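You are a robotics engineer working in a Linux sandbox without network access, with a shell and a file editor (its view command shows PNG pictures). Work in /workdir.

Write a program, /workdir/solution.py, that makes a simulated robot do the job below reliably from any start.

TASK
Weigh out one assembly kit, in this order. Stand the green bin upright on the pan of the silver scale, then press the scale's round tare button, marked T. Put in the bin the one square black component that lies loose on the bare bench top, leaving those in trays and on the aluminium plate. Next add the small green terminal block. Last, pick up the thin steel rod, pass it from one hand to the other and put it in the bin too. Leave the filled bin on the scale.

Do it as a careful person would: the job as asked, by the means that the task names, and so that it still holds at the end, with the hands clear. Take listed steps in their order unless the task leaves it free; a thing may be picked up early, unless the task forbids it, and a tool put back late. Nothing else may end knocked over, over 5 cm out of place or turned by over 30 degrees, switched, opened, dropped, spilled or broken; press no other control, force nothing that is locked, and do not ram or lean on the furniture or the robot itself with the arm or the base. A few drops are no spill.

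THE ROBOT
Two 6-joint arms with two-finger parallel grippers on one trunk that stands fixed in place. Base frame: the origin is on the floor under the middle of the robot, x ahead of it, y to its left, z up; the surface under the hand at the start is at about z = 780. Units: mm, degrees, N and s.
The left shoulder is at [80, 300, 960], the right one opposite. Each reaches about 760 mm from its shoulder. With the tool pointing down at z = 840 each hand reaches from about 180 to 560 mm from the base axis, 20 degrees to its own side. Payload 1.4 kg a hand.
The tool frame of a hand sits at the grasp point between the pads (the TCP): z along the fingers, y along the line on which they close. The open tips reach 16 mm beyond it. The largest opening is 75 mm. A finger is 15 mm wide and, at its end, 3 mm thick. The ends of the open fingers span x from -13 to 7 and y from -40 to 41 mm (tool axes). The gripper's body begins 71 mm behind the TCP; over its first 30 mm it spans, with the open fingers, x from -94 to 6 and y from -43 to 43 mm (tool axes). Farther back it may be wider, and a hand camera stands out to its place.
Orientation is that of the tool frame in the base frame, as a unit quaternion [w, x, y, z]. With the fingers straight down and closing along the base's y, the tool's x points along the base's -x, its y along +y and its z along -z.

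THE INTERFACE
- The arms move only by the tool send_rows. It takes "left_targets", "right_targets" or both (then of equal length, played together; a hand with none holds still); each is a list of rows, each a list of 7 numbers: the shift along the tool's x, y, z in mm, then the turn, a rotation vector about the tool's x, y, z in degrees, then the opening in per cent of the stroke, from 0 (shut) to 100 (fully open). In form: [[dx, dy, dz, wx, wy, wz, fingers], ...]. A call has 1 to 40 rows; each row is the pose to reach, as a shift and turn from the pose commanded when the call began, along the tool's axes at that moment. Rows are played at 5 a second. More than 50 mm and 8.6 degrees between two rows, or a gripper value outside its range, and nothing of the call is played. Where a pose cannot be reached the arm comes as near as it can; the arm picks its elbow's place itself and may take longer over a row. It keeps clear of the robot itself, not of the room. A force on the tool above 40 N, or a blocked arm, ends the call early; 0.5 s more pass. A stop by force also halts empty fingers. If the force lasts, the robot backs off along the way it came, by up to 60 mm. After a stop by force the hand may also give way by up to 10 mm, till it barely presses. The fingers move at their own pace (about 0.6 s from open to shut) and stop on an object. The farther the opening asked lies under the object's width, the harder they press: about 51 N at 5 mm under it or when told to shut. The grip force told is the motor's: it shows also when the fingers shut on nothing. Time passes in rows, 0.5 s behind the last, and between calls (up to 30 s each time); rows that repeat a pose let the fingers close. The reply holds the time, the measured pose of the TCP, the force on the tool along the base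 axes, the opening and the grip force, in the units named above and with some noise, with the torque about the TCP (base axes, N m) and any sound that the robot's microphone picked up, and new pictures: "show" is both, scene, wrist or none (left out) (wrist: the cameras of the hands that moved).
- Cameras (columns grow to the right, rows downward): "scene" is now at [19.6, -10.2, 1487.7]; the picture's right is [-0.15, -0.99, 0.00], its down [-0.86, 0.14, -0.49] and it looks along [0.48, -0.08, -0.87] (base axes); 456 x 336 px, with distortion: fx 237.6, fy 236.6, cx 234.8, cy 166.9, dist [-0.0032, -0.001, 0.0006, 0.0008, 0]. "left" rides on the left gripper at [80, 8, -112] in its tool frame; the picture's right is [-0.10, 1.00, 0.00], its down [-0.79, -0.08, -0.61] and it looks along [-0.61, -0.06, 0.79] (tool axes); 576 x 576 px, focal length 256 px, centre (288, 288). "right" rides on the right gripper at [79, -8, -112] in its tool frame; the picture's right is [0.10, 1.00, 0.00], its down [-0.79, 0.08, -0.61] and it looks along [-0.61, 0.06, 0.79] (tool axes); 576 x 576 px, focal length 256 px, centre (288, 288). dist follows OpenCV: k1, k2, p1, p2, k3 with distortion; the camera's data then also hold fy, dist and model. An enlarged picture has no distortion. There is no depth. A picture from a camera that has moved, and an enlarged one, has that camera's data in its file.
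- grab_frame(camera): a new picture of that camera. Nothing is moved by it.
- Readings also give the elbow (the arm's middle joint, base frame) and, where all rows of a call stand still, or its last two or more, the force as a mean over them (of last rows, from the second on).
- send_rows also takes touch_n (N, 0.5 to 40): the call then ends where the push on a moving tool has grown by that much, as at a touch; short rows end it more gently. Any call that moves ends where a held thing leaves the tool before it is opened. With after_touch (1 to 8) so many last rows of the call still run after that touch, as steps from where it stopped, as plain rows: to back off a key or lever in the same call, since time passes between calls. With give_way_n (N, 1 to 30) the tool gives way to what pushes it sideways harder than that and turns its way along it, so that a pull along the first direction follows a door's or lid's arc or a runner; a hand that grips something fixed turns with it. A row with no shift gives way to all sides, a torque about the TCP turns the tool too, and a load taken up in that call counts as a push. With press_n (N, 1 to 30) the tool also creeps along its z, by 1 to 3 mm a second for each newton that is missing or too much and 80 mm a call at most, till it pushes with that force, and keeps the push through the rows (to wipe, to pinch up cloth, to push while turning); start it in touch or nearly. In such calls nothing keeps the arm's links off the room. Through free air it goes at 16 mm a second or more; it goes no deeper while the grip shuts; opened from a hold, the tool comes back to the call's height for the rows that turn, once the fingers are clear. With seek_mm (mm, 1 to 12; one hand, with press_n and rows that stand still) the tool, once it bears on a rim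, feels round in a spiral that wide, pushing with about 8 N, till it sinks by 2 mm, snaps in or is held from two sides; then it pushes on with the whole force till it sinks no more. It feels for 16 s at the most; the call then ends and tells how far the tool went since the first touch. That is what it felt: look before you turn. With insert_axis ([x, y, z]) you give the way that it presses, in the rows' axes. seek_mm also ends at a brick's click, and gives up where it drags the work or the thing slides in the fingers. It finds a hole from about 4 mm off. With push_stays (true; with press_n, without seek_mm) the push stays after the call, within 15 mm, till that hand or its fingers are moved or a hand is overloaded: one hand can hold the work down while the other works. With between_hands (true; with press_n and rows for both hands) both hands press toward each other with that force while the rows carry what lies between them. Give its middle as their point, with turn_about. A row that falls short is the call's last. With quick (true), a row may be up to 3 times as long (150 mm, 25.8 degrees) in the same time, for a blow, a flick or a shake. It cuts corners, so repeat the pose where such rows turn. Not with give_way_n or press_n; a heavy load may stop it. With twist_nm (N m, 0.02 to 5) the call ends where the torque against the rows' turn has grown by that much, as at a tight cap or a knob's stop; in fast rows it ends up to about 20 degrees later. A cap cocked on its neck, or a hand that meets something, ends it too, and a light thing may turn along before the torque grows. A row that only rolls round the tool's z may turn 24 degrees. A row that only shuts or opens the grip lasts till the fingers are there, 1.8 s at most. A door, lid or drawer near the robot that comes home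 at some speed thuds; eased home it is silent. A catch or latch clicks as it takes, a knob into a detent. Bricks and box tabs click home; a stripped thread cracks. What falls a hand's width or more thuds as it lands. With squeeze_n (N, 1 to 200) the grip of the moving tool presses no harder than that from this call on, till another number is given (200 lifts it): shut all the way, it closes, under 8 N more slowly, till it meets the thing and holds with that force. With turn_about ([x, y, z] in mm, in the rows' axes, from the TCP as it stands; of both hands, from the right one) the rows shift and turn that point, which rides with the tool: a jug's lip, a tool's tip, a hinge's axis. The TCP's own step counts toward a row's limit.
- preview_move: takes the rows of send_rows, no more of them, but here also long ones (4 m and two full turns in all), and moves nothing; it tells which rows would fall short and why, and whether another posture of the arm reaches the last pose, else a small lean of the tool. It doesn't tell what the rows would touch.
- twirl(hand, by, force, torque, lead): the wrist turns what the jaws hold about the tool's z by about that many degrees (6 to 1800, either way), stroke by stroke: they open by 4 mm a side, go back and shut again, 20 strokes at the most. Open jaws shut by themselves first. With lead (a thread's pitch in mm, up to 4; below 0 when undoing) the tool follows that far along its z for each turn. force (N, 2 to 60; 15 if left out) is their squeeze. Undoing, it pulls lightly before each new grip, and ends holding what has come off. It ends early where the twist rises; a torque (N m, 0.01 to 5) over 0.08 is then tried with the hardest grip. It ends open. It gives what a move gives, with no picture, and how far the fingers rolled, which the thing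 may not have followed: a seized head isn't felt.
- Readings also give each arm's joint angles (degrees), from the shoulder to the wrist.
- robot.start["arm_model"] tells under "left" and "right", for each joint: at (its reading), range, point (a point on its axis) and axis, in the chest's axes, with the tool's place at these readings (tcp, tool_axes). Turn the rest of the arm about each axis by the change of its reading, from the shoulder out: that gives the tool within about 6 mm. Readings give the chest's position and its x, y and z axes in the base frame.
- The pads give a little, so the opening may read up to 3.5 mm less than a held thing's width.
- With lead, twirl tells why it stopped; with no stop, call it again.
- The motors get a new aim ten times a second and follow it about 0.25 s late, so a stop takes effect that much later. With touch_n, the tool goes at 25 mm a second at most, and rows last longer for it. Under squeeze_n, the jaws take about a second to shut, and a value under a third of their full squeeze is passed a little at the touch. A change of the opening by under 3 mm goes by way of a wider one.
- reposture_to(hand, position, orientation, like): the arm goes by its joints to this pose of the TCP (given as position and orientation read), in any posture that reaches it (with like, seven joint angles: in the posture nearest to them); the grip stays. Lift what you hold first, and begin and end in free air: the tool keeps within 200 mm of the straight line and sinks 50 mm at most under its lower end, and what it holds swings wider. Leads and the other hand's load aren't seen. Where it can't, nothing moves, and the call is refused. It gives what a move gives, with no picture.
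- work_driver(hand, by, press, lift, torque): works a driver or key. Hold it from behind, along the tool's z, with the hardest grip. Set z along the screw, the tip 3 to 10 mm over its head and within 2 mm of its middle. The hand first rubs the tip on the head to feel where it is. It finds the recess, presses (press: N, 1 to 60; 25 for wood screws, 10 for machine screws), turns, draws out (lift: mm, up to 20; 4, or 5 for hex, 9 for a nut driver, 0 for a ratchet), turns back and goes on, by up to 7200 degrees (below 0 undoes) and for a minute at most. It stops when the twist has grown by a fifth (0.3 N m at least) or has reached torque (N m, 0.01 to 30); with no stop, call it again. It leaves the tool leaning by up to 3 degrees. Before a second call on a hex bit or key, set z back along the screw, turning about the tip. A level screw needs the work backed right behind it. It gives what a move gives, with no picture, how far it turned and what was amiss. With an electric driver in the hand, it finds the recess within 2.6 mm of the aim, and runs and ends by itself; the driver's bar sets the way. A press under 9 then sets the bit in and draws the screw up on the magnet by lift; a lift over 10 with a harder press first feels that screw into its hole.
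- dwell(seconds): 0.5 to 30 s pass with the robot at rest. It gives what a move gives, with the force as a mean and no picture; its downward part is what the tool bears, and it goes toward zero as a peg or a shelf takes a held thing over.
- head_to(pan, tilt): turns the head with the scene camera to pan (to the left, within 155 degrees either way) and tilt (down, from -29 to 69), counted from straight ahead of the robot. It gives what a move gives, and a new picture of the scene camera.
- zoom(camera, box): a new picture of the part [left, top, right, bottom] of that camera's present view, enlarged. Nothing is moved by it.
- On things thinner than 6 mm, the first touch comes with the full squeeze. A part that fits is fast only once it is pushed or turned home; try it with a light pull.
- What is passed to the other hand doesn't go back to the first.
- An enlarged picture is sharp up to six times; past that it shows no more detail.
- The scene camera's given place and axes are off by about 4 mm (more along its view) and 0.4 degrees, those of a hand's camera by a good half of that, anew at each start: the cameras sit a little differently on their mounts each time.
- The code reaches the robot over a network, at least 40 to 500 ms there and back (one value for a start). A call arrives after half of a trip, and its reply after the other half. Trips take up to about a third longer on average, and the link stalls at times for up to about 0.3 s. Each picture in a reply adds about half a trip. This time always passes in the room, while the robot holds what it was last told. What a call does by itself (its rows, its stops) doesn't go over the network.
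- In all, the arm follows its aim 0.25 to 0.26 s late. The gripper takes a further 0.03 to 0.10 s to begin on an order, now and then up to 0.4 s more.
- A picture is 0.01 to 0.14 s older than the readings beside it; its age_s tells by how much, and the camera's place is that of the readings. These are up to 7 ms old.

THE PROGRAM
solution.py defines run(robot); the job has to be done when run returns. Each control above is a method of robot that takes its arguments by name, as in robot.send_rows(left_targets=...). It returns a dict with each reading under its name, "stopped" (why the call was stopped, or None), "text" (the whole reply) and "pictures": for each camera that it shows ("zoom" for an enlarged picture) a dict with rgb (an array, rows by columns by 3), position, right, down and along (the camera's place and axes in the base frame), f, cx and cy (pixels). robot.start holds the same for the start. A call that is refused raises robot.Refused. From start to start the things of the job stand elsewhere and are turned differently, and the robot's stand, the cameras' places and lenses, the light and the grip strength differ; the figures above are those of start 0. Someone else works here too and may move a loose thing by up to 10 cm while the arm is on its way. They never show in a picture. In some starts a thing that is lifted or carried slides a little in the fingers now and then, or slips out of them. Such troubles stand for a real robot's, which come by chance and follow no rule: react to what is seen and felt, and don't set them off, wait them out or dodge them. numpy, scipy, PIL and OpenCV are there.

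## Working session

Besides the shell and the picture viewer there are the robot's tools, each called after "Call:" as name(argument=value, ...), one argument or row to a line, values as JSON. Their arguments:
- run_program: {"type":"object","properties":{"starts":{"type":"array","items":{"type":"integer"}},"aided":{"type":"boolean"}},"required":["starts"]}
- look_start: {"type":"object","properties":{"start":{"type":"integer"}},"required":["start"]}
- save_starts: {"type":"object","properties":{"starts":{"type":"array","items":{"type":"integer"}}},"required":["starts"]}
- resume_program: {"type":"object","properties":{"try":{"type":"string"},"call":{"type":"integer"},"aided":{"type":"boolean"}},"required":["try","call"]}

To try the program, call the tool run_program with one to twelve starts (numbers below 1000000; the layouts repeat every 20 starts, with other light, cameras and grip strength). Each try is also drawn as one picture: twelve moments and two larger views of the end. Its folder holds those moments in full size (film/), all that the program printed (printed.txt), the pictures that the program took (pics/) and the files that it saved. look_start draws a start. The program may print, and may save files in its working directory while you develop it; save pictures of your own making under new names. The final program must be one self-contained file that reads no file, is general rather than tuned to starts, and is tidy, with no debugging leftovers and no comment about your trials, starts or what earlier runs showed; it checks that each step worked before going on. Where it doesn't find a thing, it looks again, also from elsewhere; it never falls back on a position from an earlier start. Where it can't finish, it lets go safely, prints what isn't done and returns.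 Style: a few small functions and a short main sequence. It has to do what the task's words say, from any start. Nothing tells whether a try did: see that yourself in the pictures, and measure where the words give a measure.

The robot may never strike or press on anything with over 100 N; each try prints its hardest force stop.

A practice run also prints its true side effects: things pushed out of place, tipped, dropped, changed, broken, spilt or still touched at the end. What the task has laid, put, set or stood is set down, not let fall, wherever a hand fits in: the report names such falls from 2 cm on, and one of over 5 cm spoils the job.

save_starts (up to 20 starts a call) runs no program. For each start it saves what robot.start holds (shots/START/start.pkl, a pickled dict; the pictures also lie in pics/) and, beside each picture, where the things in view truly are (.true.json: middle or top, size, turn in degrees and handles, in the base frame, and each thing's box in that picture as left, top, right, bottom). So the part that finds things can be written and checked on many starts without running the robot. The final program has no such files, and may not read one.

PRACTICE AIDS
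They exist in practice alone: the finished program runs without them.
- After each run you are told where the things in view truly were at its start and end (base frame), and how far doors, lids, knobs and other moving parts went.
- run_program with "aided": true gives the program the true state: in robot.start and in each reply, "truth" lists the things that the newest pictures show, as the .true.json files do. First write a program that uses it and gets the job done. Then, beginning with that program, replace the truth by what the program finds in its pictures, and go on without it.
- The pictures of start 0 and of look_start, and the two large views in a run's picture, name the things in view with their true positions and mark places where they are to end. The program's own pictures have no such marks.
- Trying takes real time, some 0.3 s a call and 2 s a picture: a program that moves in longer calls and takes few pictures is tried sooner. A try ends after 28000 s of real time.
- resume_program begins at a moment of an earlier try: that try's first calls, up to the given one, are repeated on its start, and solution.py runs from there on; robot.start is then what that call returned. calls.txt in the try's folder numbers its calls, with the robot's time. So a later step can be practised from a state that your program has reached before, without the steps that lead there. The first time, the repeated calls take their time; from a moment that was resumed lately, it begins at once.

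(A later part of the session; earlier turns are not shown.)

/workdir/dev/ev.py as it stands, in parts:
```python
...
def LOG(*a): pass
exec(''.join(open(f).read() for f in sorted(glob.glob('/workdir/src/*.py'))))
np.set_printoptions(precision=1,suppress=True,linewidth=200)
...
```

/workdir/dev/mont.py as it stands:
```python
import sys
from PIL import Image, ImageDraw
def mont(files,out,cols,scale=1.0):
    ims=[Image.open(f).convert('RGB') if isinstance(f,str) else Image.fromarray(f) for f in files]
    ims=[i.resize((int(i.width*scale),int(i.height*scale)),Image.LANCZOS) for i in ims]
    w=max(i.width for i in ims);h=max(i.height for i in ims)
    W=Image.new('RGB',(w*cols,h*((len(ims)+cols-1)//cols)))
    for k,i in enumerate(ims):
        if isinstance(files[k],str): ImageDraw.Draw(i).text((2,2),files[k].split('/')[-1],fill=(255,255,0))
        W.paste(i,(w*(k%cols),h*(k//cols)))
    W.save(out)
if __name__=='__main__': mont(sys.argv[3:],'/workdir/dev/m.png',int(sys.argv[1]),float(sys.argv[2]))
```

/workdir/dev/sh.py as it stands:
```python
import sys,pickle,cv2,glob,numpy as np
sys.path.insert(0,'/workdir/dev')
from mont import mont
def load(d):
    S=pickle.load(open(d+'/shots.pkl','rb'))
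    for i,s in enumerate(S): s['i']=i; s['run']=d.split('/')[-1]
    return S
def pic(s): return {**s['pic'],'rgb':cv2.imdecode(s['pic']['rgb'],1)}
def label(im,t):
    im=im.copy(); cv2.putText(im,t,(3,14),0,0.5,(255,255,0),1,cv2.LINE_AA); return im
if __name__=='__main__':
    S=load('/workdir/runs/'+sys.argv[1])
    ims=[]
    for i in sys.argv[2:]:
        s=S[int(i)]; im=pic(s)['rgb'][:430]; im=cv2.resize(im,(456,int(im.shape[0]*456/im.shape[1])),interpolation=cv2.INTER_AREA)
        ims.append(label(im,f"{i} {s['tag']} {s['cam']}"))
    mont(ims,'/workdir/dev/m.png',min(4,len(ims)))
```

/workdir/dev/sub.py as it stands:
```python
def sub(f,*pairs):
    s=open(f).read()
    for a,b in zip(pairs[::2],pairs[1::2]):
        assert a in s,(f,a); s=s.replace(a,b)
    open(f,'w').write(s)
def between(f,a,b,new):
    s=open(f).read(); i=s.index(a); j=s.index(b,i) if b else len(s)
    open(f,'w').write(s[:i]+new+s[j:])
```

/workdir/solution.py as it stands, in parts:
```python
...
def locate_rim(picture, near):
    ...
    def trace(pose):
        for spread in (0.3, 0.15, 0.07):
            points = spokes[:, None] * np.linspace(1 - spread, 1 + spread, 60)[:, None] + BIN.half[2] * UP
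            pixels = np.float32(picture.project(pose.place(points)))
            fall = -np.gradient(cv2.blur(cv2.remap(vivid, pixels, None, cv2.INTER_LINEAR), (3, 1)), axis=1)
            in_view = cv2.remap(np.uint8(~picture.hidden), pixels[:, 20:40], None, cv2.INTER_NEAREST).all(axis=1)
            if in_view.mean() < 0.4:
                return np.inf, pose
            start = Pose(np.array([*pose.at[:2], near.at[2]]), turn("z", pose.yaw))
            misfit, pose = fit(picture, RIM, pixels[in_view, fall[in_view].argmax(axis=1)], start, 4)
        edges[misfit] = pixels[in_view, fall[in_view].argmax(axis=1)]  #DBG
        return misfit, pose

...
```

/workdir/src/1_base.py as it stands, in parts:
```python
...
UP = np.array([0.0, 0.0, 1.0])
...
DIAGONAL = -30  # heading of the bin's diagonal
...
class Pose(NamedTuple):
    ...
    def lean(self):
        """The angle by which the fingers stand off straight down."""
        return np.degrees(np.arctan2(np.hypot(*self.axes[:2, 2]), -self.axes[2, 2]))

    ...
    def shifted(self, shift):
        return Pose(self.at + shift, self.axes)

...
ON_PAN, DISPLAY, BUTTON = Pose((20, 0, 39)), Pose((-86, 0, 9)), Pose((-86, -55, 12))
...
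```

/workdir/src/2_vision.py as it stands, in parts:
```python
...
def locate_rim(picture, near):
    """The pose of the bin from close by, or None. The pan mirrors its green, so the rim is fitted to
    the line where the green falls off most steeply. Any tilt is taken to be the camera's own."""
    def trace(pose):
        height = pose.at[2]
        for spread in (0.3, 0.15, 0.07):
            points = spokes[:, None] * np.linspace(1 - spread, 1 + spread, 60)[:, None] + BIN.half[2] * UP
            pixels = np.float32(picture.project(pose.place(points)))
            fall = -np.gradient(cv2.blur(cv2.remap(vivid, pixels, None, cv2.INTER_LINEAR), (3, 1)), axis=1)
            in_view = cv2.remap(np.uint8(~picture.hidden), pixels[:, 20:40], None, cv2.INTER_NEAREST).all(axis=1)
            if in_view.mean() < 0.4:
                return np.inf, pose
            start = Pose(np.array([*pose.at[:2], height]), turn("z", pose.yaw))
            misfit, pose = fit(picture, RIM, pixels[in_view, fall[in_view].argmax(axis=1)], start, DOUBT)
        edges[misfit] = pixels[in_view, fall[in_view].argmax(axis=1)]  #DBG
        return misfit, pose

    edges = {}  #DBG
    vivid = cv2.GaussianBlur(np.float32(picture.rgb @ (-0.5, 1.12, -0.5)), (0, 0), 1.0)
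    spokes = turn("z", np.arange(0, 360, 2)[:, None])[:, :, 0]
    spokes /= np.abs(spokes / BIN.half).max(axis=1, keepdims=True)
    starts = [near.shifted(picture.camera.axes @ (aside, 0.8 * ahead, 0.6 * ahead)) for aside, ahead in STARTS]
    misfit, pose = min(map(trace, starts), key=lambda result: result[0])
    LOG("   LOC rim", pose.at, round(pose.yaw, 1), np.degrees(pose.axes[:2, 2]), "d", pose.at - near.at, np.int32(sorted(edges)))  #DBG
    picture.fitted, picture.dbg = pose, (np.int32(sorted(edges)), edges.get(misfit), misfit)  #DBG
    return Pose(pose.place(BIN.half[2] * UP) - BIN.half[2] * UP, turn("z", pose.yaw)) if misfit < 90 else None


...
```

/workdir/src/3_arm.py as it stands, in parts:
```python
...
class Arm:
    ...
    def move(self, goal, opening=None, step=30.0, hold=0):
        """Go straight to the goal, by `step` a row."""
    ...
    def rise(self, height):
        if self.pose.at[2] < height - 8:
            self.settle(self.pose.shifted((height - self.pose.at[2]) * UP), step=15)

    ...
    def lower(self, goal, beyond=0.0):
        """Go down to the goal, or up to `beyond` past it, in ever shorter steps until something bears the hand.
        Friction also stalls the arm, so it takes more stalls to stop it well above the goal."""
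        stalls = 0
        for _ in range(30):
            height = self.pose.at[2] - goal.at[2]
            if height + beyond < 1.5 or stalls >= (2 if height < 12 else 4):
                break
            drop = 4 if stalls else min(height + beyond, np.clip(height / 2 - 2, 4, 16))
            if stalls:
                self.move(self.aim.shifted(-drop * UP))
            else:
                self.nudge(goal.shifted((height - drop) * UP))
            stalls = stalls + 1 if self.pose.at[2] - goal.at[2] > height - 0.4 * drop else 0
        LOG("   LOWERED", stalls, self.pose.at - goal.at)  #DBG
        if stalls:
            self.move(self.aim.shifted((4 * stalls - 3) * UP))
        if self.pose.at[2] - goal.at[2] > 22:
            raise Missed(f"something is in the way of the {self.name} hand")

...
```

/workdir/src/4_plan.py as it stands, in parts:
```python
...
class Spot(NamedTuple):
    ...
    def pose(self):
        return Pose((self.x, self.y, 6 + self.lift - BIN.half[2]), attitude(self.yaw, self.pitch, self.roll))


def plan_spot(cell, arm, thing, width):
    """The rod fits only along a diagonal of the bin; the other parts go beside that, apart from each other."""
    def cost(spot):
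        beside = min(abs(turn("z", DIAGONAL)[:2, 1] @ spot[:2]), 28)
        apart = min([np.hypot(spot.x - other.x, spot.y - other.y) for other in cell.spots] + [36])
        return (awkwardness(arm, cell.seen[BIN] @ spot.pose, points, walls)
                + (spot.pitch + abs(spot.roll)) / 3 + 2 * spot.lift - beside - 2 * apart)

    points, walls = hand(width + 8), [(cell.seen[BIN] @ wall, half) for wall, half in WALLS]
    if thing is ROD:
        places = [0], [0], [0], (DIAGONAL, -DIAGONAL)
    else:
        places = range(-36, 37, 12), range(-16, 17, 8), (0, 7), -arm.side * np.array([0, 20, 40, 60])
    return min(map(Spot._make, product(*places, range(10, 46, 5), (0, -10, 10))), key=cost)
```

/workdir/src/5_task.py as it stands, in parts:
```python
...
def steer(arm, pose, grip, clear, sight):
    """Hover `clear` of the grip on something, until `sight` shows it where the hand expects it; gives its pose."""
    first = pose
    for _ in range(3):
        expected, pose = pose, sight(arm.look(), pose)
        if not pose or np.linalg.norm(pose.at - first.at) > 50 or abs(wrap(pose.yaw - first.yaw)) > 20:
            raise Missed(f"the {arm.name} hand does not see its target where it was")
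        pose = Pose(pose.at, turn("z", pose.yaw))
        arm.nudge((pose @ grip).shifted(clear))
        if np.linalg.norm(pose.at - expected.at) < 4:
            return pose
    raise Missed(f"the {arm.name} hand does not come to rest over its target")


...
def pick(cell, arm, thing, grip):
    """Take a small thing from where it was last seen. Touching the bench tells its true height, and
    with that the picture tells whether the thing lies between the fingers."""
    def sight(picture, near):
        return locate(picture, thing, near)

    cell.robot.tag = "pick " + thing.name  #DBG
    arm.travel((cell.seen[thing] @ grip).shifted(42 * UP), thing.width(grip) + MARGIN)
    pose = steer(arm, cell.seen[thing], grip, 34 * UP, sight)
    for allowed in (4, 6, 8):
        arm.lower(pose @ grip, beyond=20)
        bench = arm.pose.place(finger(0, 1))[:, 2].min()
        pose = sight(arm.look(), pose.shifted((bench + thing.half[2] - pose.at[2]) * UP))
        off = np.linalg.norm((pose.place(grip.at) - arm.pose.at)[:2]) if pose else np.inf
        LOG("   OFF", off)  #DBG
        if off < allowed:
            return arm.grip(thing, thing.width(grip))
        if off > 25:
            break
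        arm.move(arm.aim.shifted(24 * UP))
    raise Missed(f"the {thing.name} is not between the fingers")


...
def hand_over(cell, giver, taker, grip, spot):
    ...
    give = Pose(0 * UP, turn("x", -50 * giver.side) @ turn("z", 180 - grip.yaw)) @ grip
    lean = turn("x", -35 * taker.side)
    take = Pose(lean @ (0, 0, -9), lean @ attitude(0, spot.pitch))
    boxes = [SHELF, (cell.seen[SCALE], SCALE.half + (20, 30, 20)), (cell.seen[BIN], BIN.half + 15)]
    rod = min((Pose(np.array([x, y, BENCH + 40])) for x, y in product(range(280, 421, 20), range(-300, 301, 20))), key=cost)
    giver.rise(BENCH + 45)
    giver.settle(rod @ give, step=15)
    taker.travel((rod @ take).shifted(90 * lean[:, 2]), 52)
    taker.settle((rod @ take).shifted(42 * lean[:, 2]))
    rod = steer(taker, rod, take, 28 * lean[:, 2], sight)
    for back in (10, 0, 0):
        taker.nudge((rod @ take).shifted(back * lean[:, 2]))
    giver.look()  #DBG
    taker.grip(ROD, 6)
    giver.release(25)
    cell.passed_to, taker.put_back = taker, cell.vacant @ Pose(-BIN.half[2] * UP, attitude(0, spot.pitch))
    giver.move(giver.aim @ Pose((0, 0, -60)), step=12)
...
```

```bash
cd /workdir/dev && python3 - <<'E'
from sub import *
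B,V,A,P,T=['/workdir/src/'+n for n in('1_base.py','2_vision.py','3_arm.py','4_plan.py','5_task.py')]
sub(V,'''    starts = [near.shifted(picture.camera.axes @ (aside, 0.8 * ahead, 0.6 * ahead)) for aside, ahead in STARTS]
''','''    starts = [near.shifted(picture.camera.axes @ (aside, 0.8 * ahead, 0.6 * ahead))  # the ways that a wrist gives
              for aside, ahead in product((-15, 0, 15), (-27, -9, 9, 27))]
''','start, DOUBT)','start, 4)')
sub(T,'''    for _ in range(3):
        expected''','''    for allowed in (4, 5, 8, 10):
        expected''','expected.at) < 4','expected.at) < allowed','first.at) > 50','first.at) > 55','shifted(42 * lean[:, 2])','shifted(52 * lean[:, 2])')
sub(A,'''        Friction also stalls the arm, so it takes more stalls to stop it well above the goal."""
        stalls = 0
''','''        Friction also stalls the arm, so it takes more stalls to stop it at the outset or well above the goal."""
        stalls, close = 0, min(self.pose.at[2] - goal.at[2] - 5, 12)
''','(2 if height < 12 else 4)','(2 if height < close else 4)')
sub(T,'        arm.move(arm.aim.shifted(24 * UP))\n','        arm.rise(bench + 22)\n')
E
cd ..; awk '/OFF 4.15/,/OFF 4.23/' runs/009_start15/log.txt | cut -c1-130;  awk '/PIC 62 /,/MISSED/' runs/009_start2/log.txt | grep -v PIC| cut -c1-130
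```

```text
   OFF 4.15
r 237.8 aim [ 352.7 -171.1  797.8] err [-6.  -1.8 -6.9] [-0.4  1.4  0.2] F [-0.6 -0.4 -2.3] gap 34.4  
r 238.6 aim [ 358.9 -167.1  793.8] err [-2.8 -1.7 -4.4] [-0.2  1.   0.1] F [ 1.  -0.1 -1.5] gap 34.4  
r 239.4 aim [ 358.9 -167.1  789.8] err [-1.1 -1.  -0.9] [-0.   0.6 -0. ] F [1.3 0.1 1.7] gap 34.4  
   LOWERED 2 [4.9 0.8 9. ]
r 240.2 aim [ 358.9 -167.1  794.8] err [-2. -1. -5.] [-0.1  0.8  0.1] F [ 2.8  0.5 -2.2] gap 34.4  
   PIC 75 call 264 pick steel rod right
   LOC steel rod right (array([ 311. , -171.4,  792.7]), np.float64(2.6), array([0., 0.]), 'd', array([ 0. , -0.7, -0. ]), 'm0.89 
   OFF 4.23
   LOC steel rod right (array([ 423.7, -114.1,  782.7]), np.float64(3.1), array([-0., -0.]), 'd', array([ 0.1, -1.6, -0. ]), 'm0.8
   OFF 1.67
   TRUE steel rod [410.0, -113.0, 783.0] -89.0 1
r 175.1 aim [ 464.  -113.2  771.6] err [2.2 7.2 7.8] [ 1.4 -0.7 -0. ] F [2.4 1.4 3.1] gap 4.7  
   TRUE steel rod [410.0, -114.0, 821.0] -89.0 1
r 176.6 aim [ 466.2 -106.   825. ] err [-0.3  0.5 -6.6] [-0.1  0.2 -0. ] F [8.4 3.6 0.3] gap 4.7  
   TRUE steel rod [407.0, -115.0, 824.0] -89.0 1
r 177.3 aim [ 466.4 -106.5  831.6] err [ -3.3  -1.1 -10.5] [-0.6  1.1  0. ] F [-1.6 -1.1 -2.7] gap 4.7  
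   TRUE steel rod [410.0, -114.0, 828.0] -89.0 1
r 178.1 aim [ 469.5 -104.9  835.5] err [-3.7 -0.6 -8.7] [-0.6  1.   0. ] F [-4.3 -1.5 -2.9] gap 4.7  
   TRUE steel rod [394.0, -137.0, 830.0] -98.0 49
r 180.5 aim [ 442.  -137.7  818.1] err [ 3.7 -0.2  4.6] [-0.7 -1.2  0.1] F [0.6 0.5 1.8] gap 4.7  
   TRUE steel rod [390.0, -136.0, 824.0] -99.0 49
r 181.2 aim [ 438.3 -137.5  813.5] err [2.2 0.2 2.2] [-0.7 -1.   0.2] F [-0.1  0.6  1.6] gap 4.7  
r 182.0 aim [ 439.8 -137.9  815.8] err [-0.2  0.5  0. ] [-0.6 -0.5  0.3] F [-3.1  1.4  0.7] gap 4.7  
l 186.4 aim [400.  -93.5 900. ] err [-2.6  2.4  0.4] [ 0.1 -0.   0. ] F [-7.4  5.9 -0.5] gap 52.1  
l 187.2 aim [400.  -93.5 886.4] err [ 1.1 -0.6  6.1] [-0.4 -0.6 -0. ] F [ 0.7 -0.7  2.1] gap 52.1  
l 187.9 aim [398.9 -93.  880.3] err [-0.1 -0.8  5.5] [-0.4 -0.7 -0.2] F [-3.7  4.3  0.2] gap 52.1  
l 189.1 aim [ 400.  -121.1  847. ] err [-2.3  3.   1.6] [ 0.3  0.5 -0.3] F [-1.4  2.7  0.8] gap 52.1  
l 189.9 aim [ 402.3 -124.1  845.5] err [-1.4  1.9  2.9] [-0.  -0.1 -0.1] F [-2.7  3.   0.9] gap 52.1  
   LOC raised (array([ 387.1, -140.5,  855.3]), np.float64(-0.015244269384487886), 'd', array([-12.9,  -0.5,  35.3]))
l 191.3 aim [ 388.4 -131.5  868. ] err [ -2.6   3.2 -11.5] [ 0.8  0.9 -0.1] F [-0.5  0.4 -2.8] gap 52.1  
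   LOC raised (array([ 388.1, -145.3,  853.6]), np.float64(-1.0975580127320272), 'd', array([ 1. , -4.8, -1.7]))
l 192.6 aim [ 390.6 -137.6  880.7] err [ -1.    3.2 -12. ] [0.7 0.7 0.3] F [-0.4  1.3 -2.5] gap 52.1  
   LOC raised (array([ 388.5, -148.9,  851.6]), np.float64(-1.793554642289712), 'd', array([ 0.4, -3.6, -2. ]))
l 193.7 aim [ 389.3 -141.1  879.2] err [-0.2  2.  -3.4] [0.4 0.2 0.3] F [-1.2  1.7 -1.1] gap 52.1  
MISSED the left hand does not come to rest over its target
```

View /workdir/runs/009_start19/film.png

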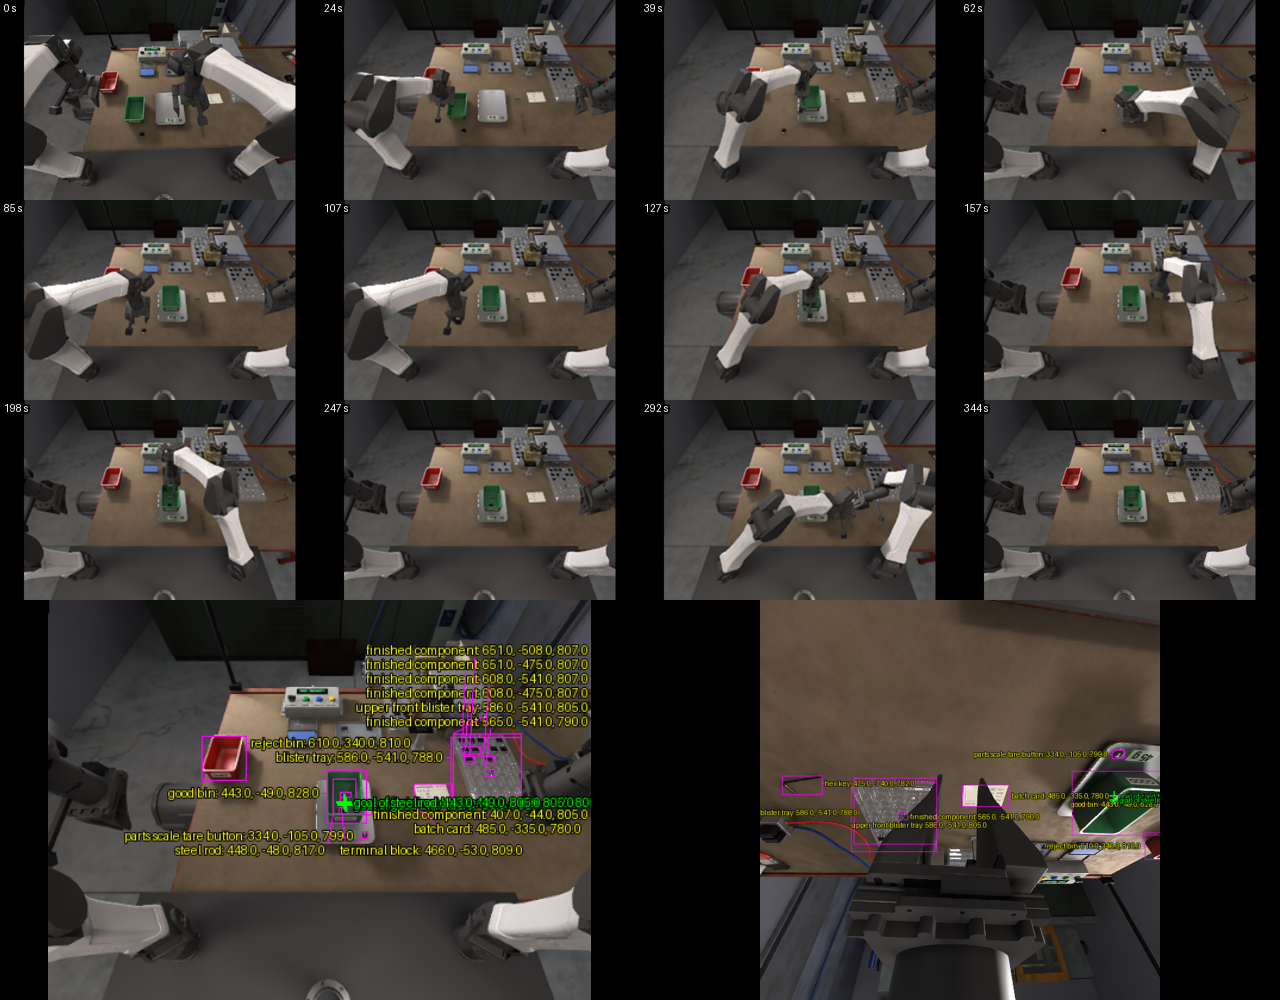

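```bash
cd /workdir/dev && cat > end.py <<'E'
from sh import *
ims=[]
for d in sorted(sum([glob.glob('/workdir/runs/'+a) for a in sys.argv[1:]],[])):
    S=load(d); s=[s for s in S if s['tag']=='find green bin'][-1]; im=pic(s)['rgb']
    im=(255*(im/255.)**.6).astype(np.uint8)[50:290,120:336]
    ims.append(label(cv2.resize(im,None,fx=1.5,fy=1.5),d.split('/')[-1]))
mont(ims,'/workdir/dev/m.png',5); print('ok')
E
python3 end.py '009_*' 008_start5 008_start7
```

```text
ok
```

View /workdir/dev/m.png

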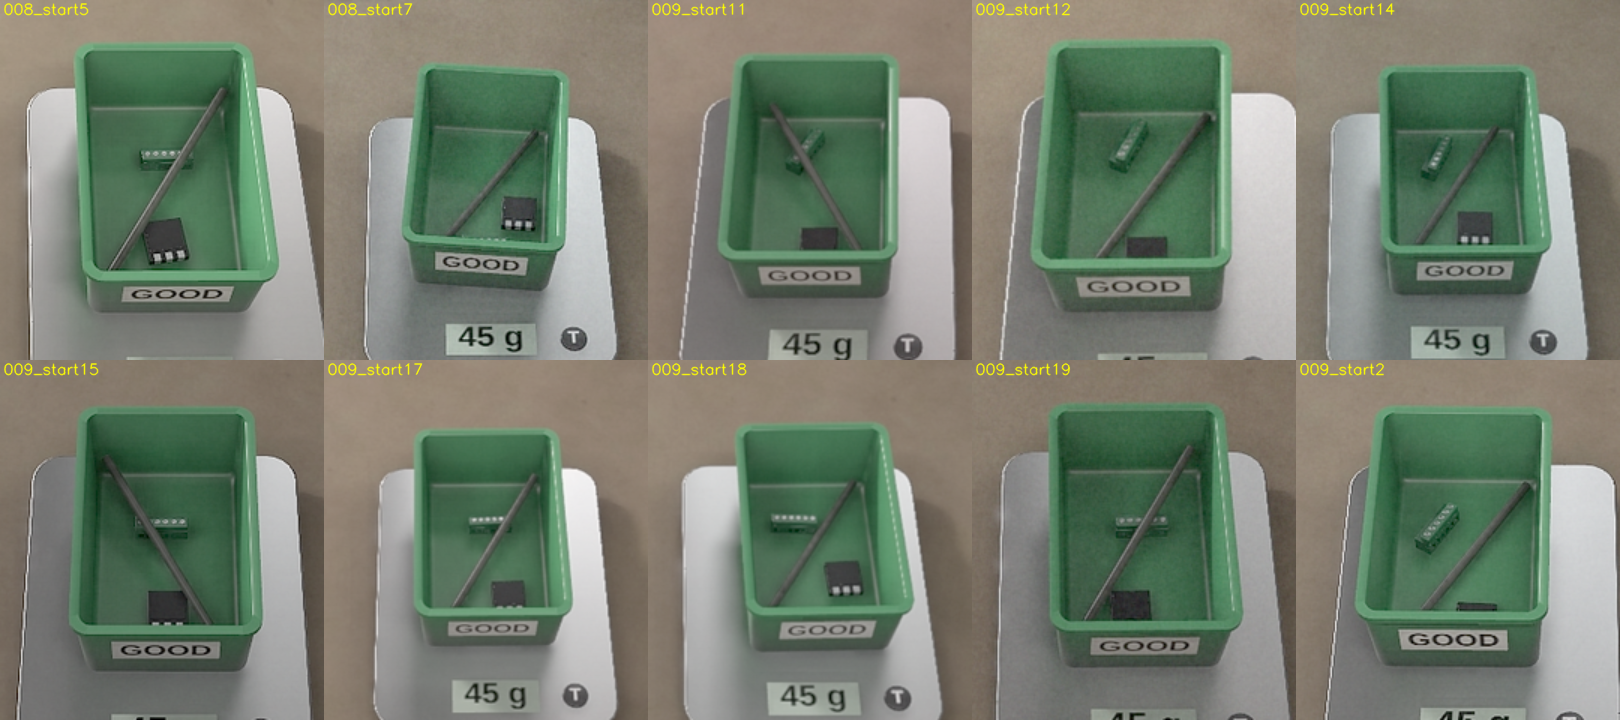

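```bash
cd /workdir/dev && python3 - <<'E'
from sub import *
B,V,A,P,T=['/workdir/src/'+n for n in('1_base.py','2_vision.py','3_arm.py','4_plan.py','5_task.py')]
sub(P,'(DIAGONAL, -DIAGONAL)','[DIAGONAL * arm.side]')
E
./build.sh; cat > miss.sh <<'E'
#!/bin/bash
# miss.sh run [before]
/workdir/dev/lg.sh $1 ${3:-150} | grep -v -E 'scale scene|DISPLAY' | grep -B${2:-7} MISSED
E
chmod +x miss.sh
```

```text
795 solution.py
```

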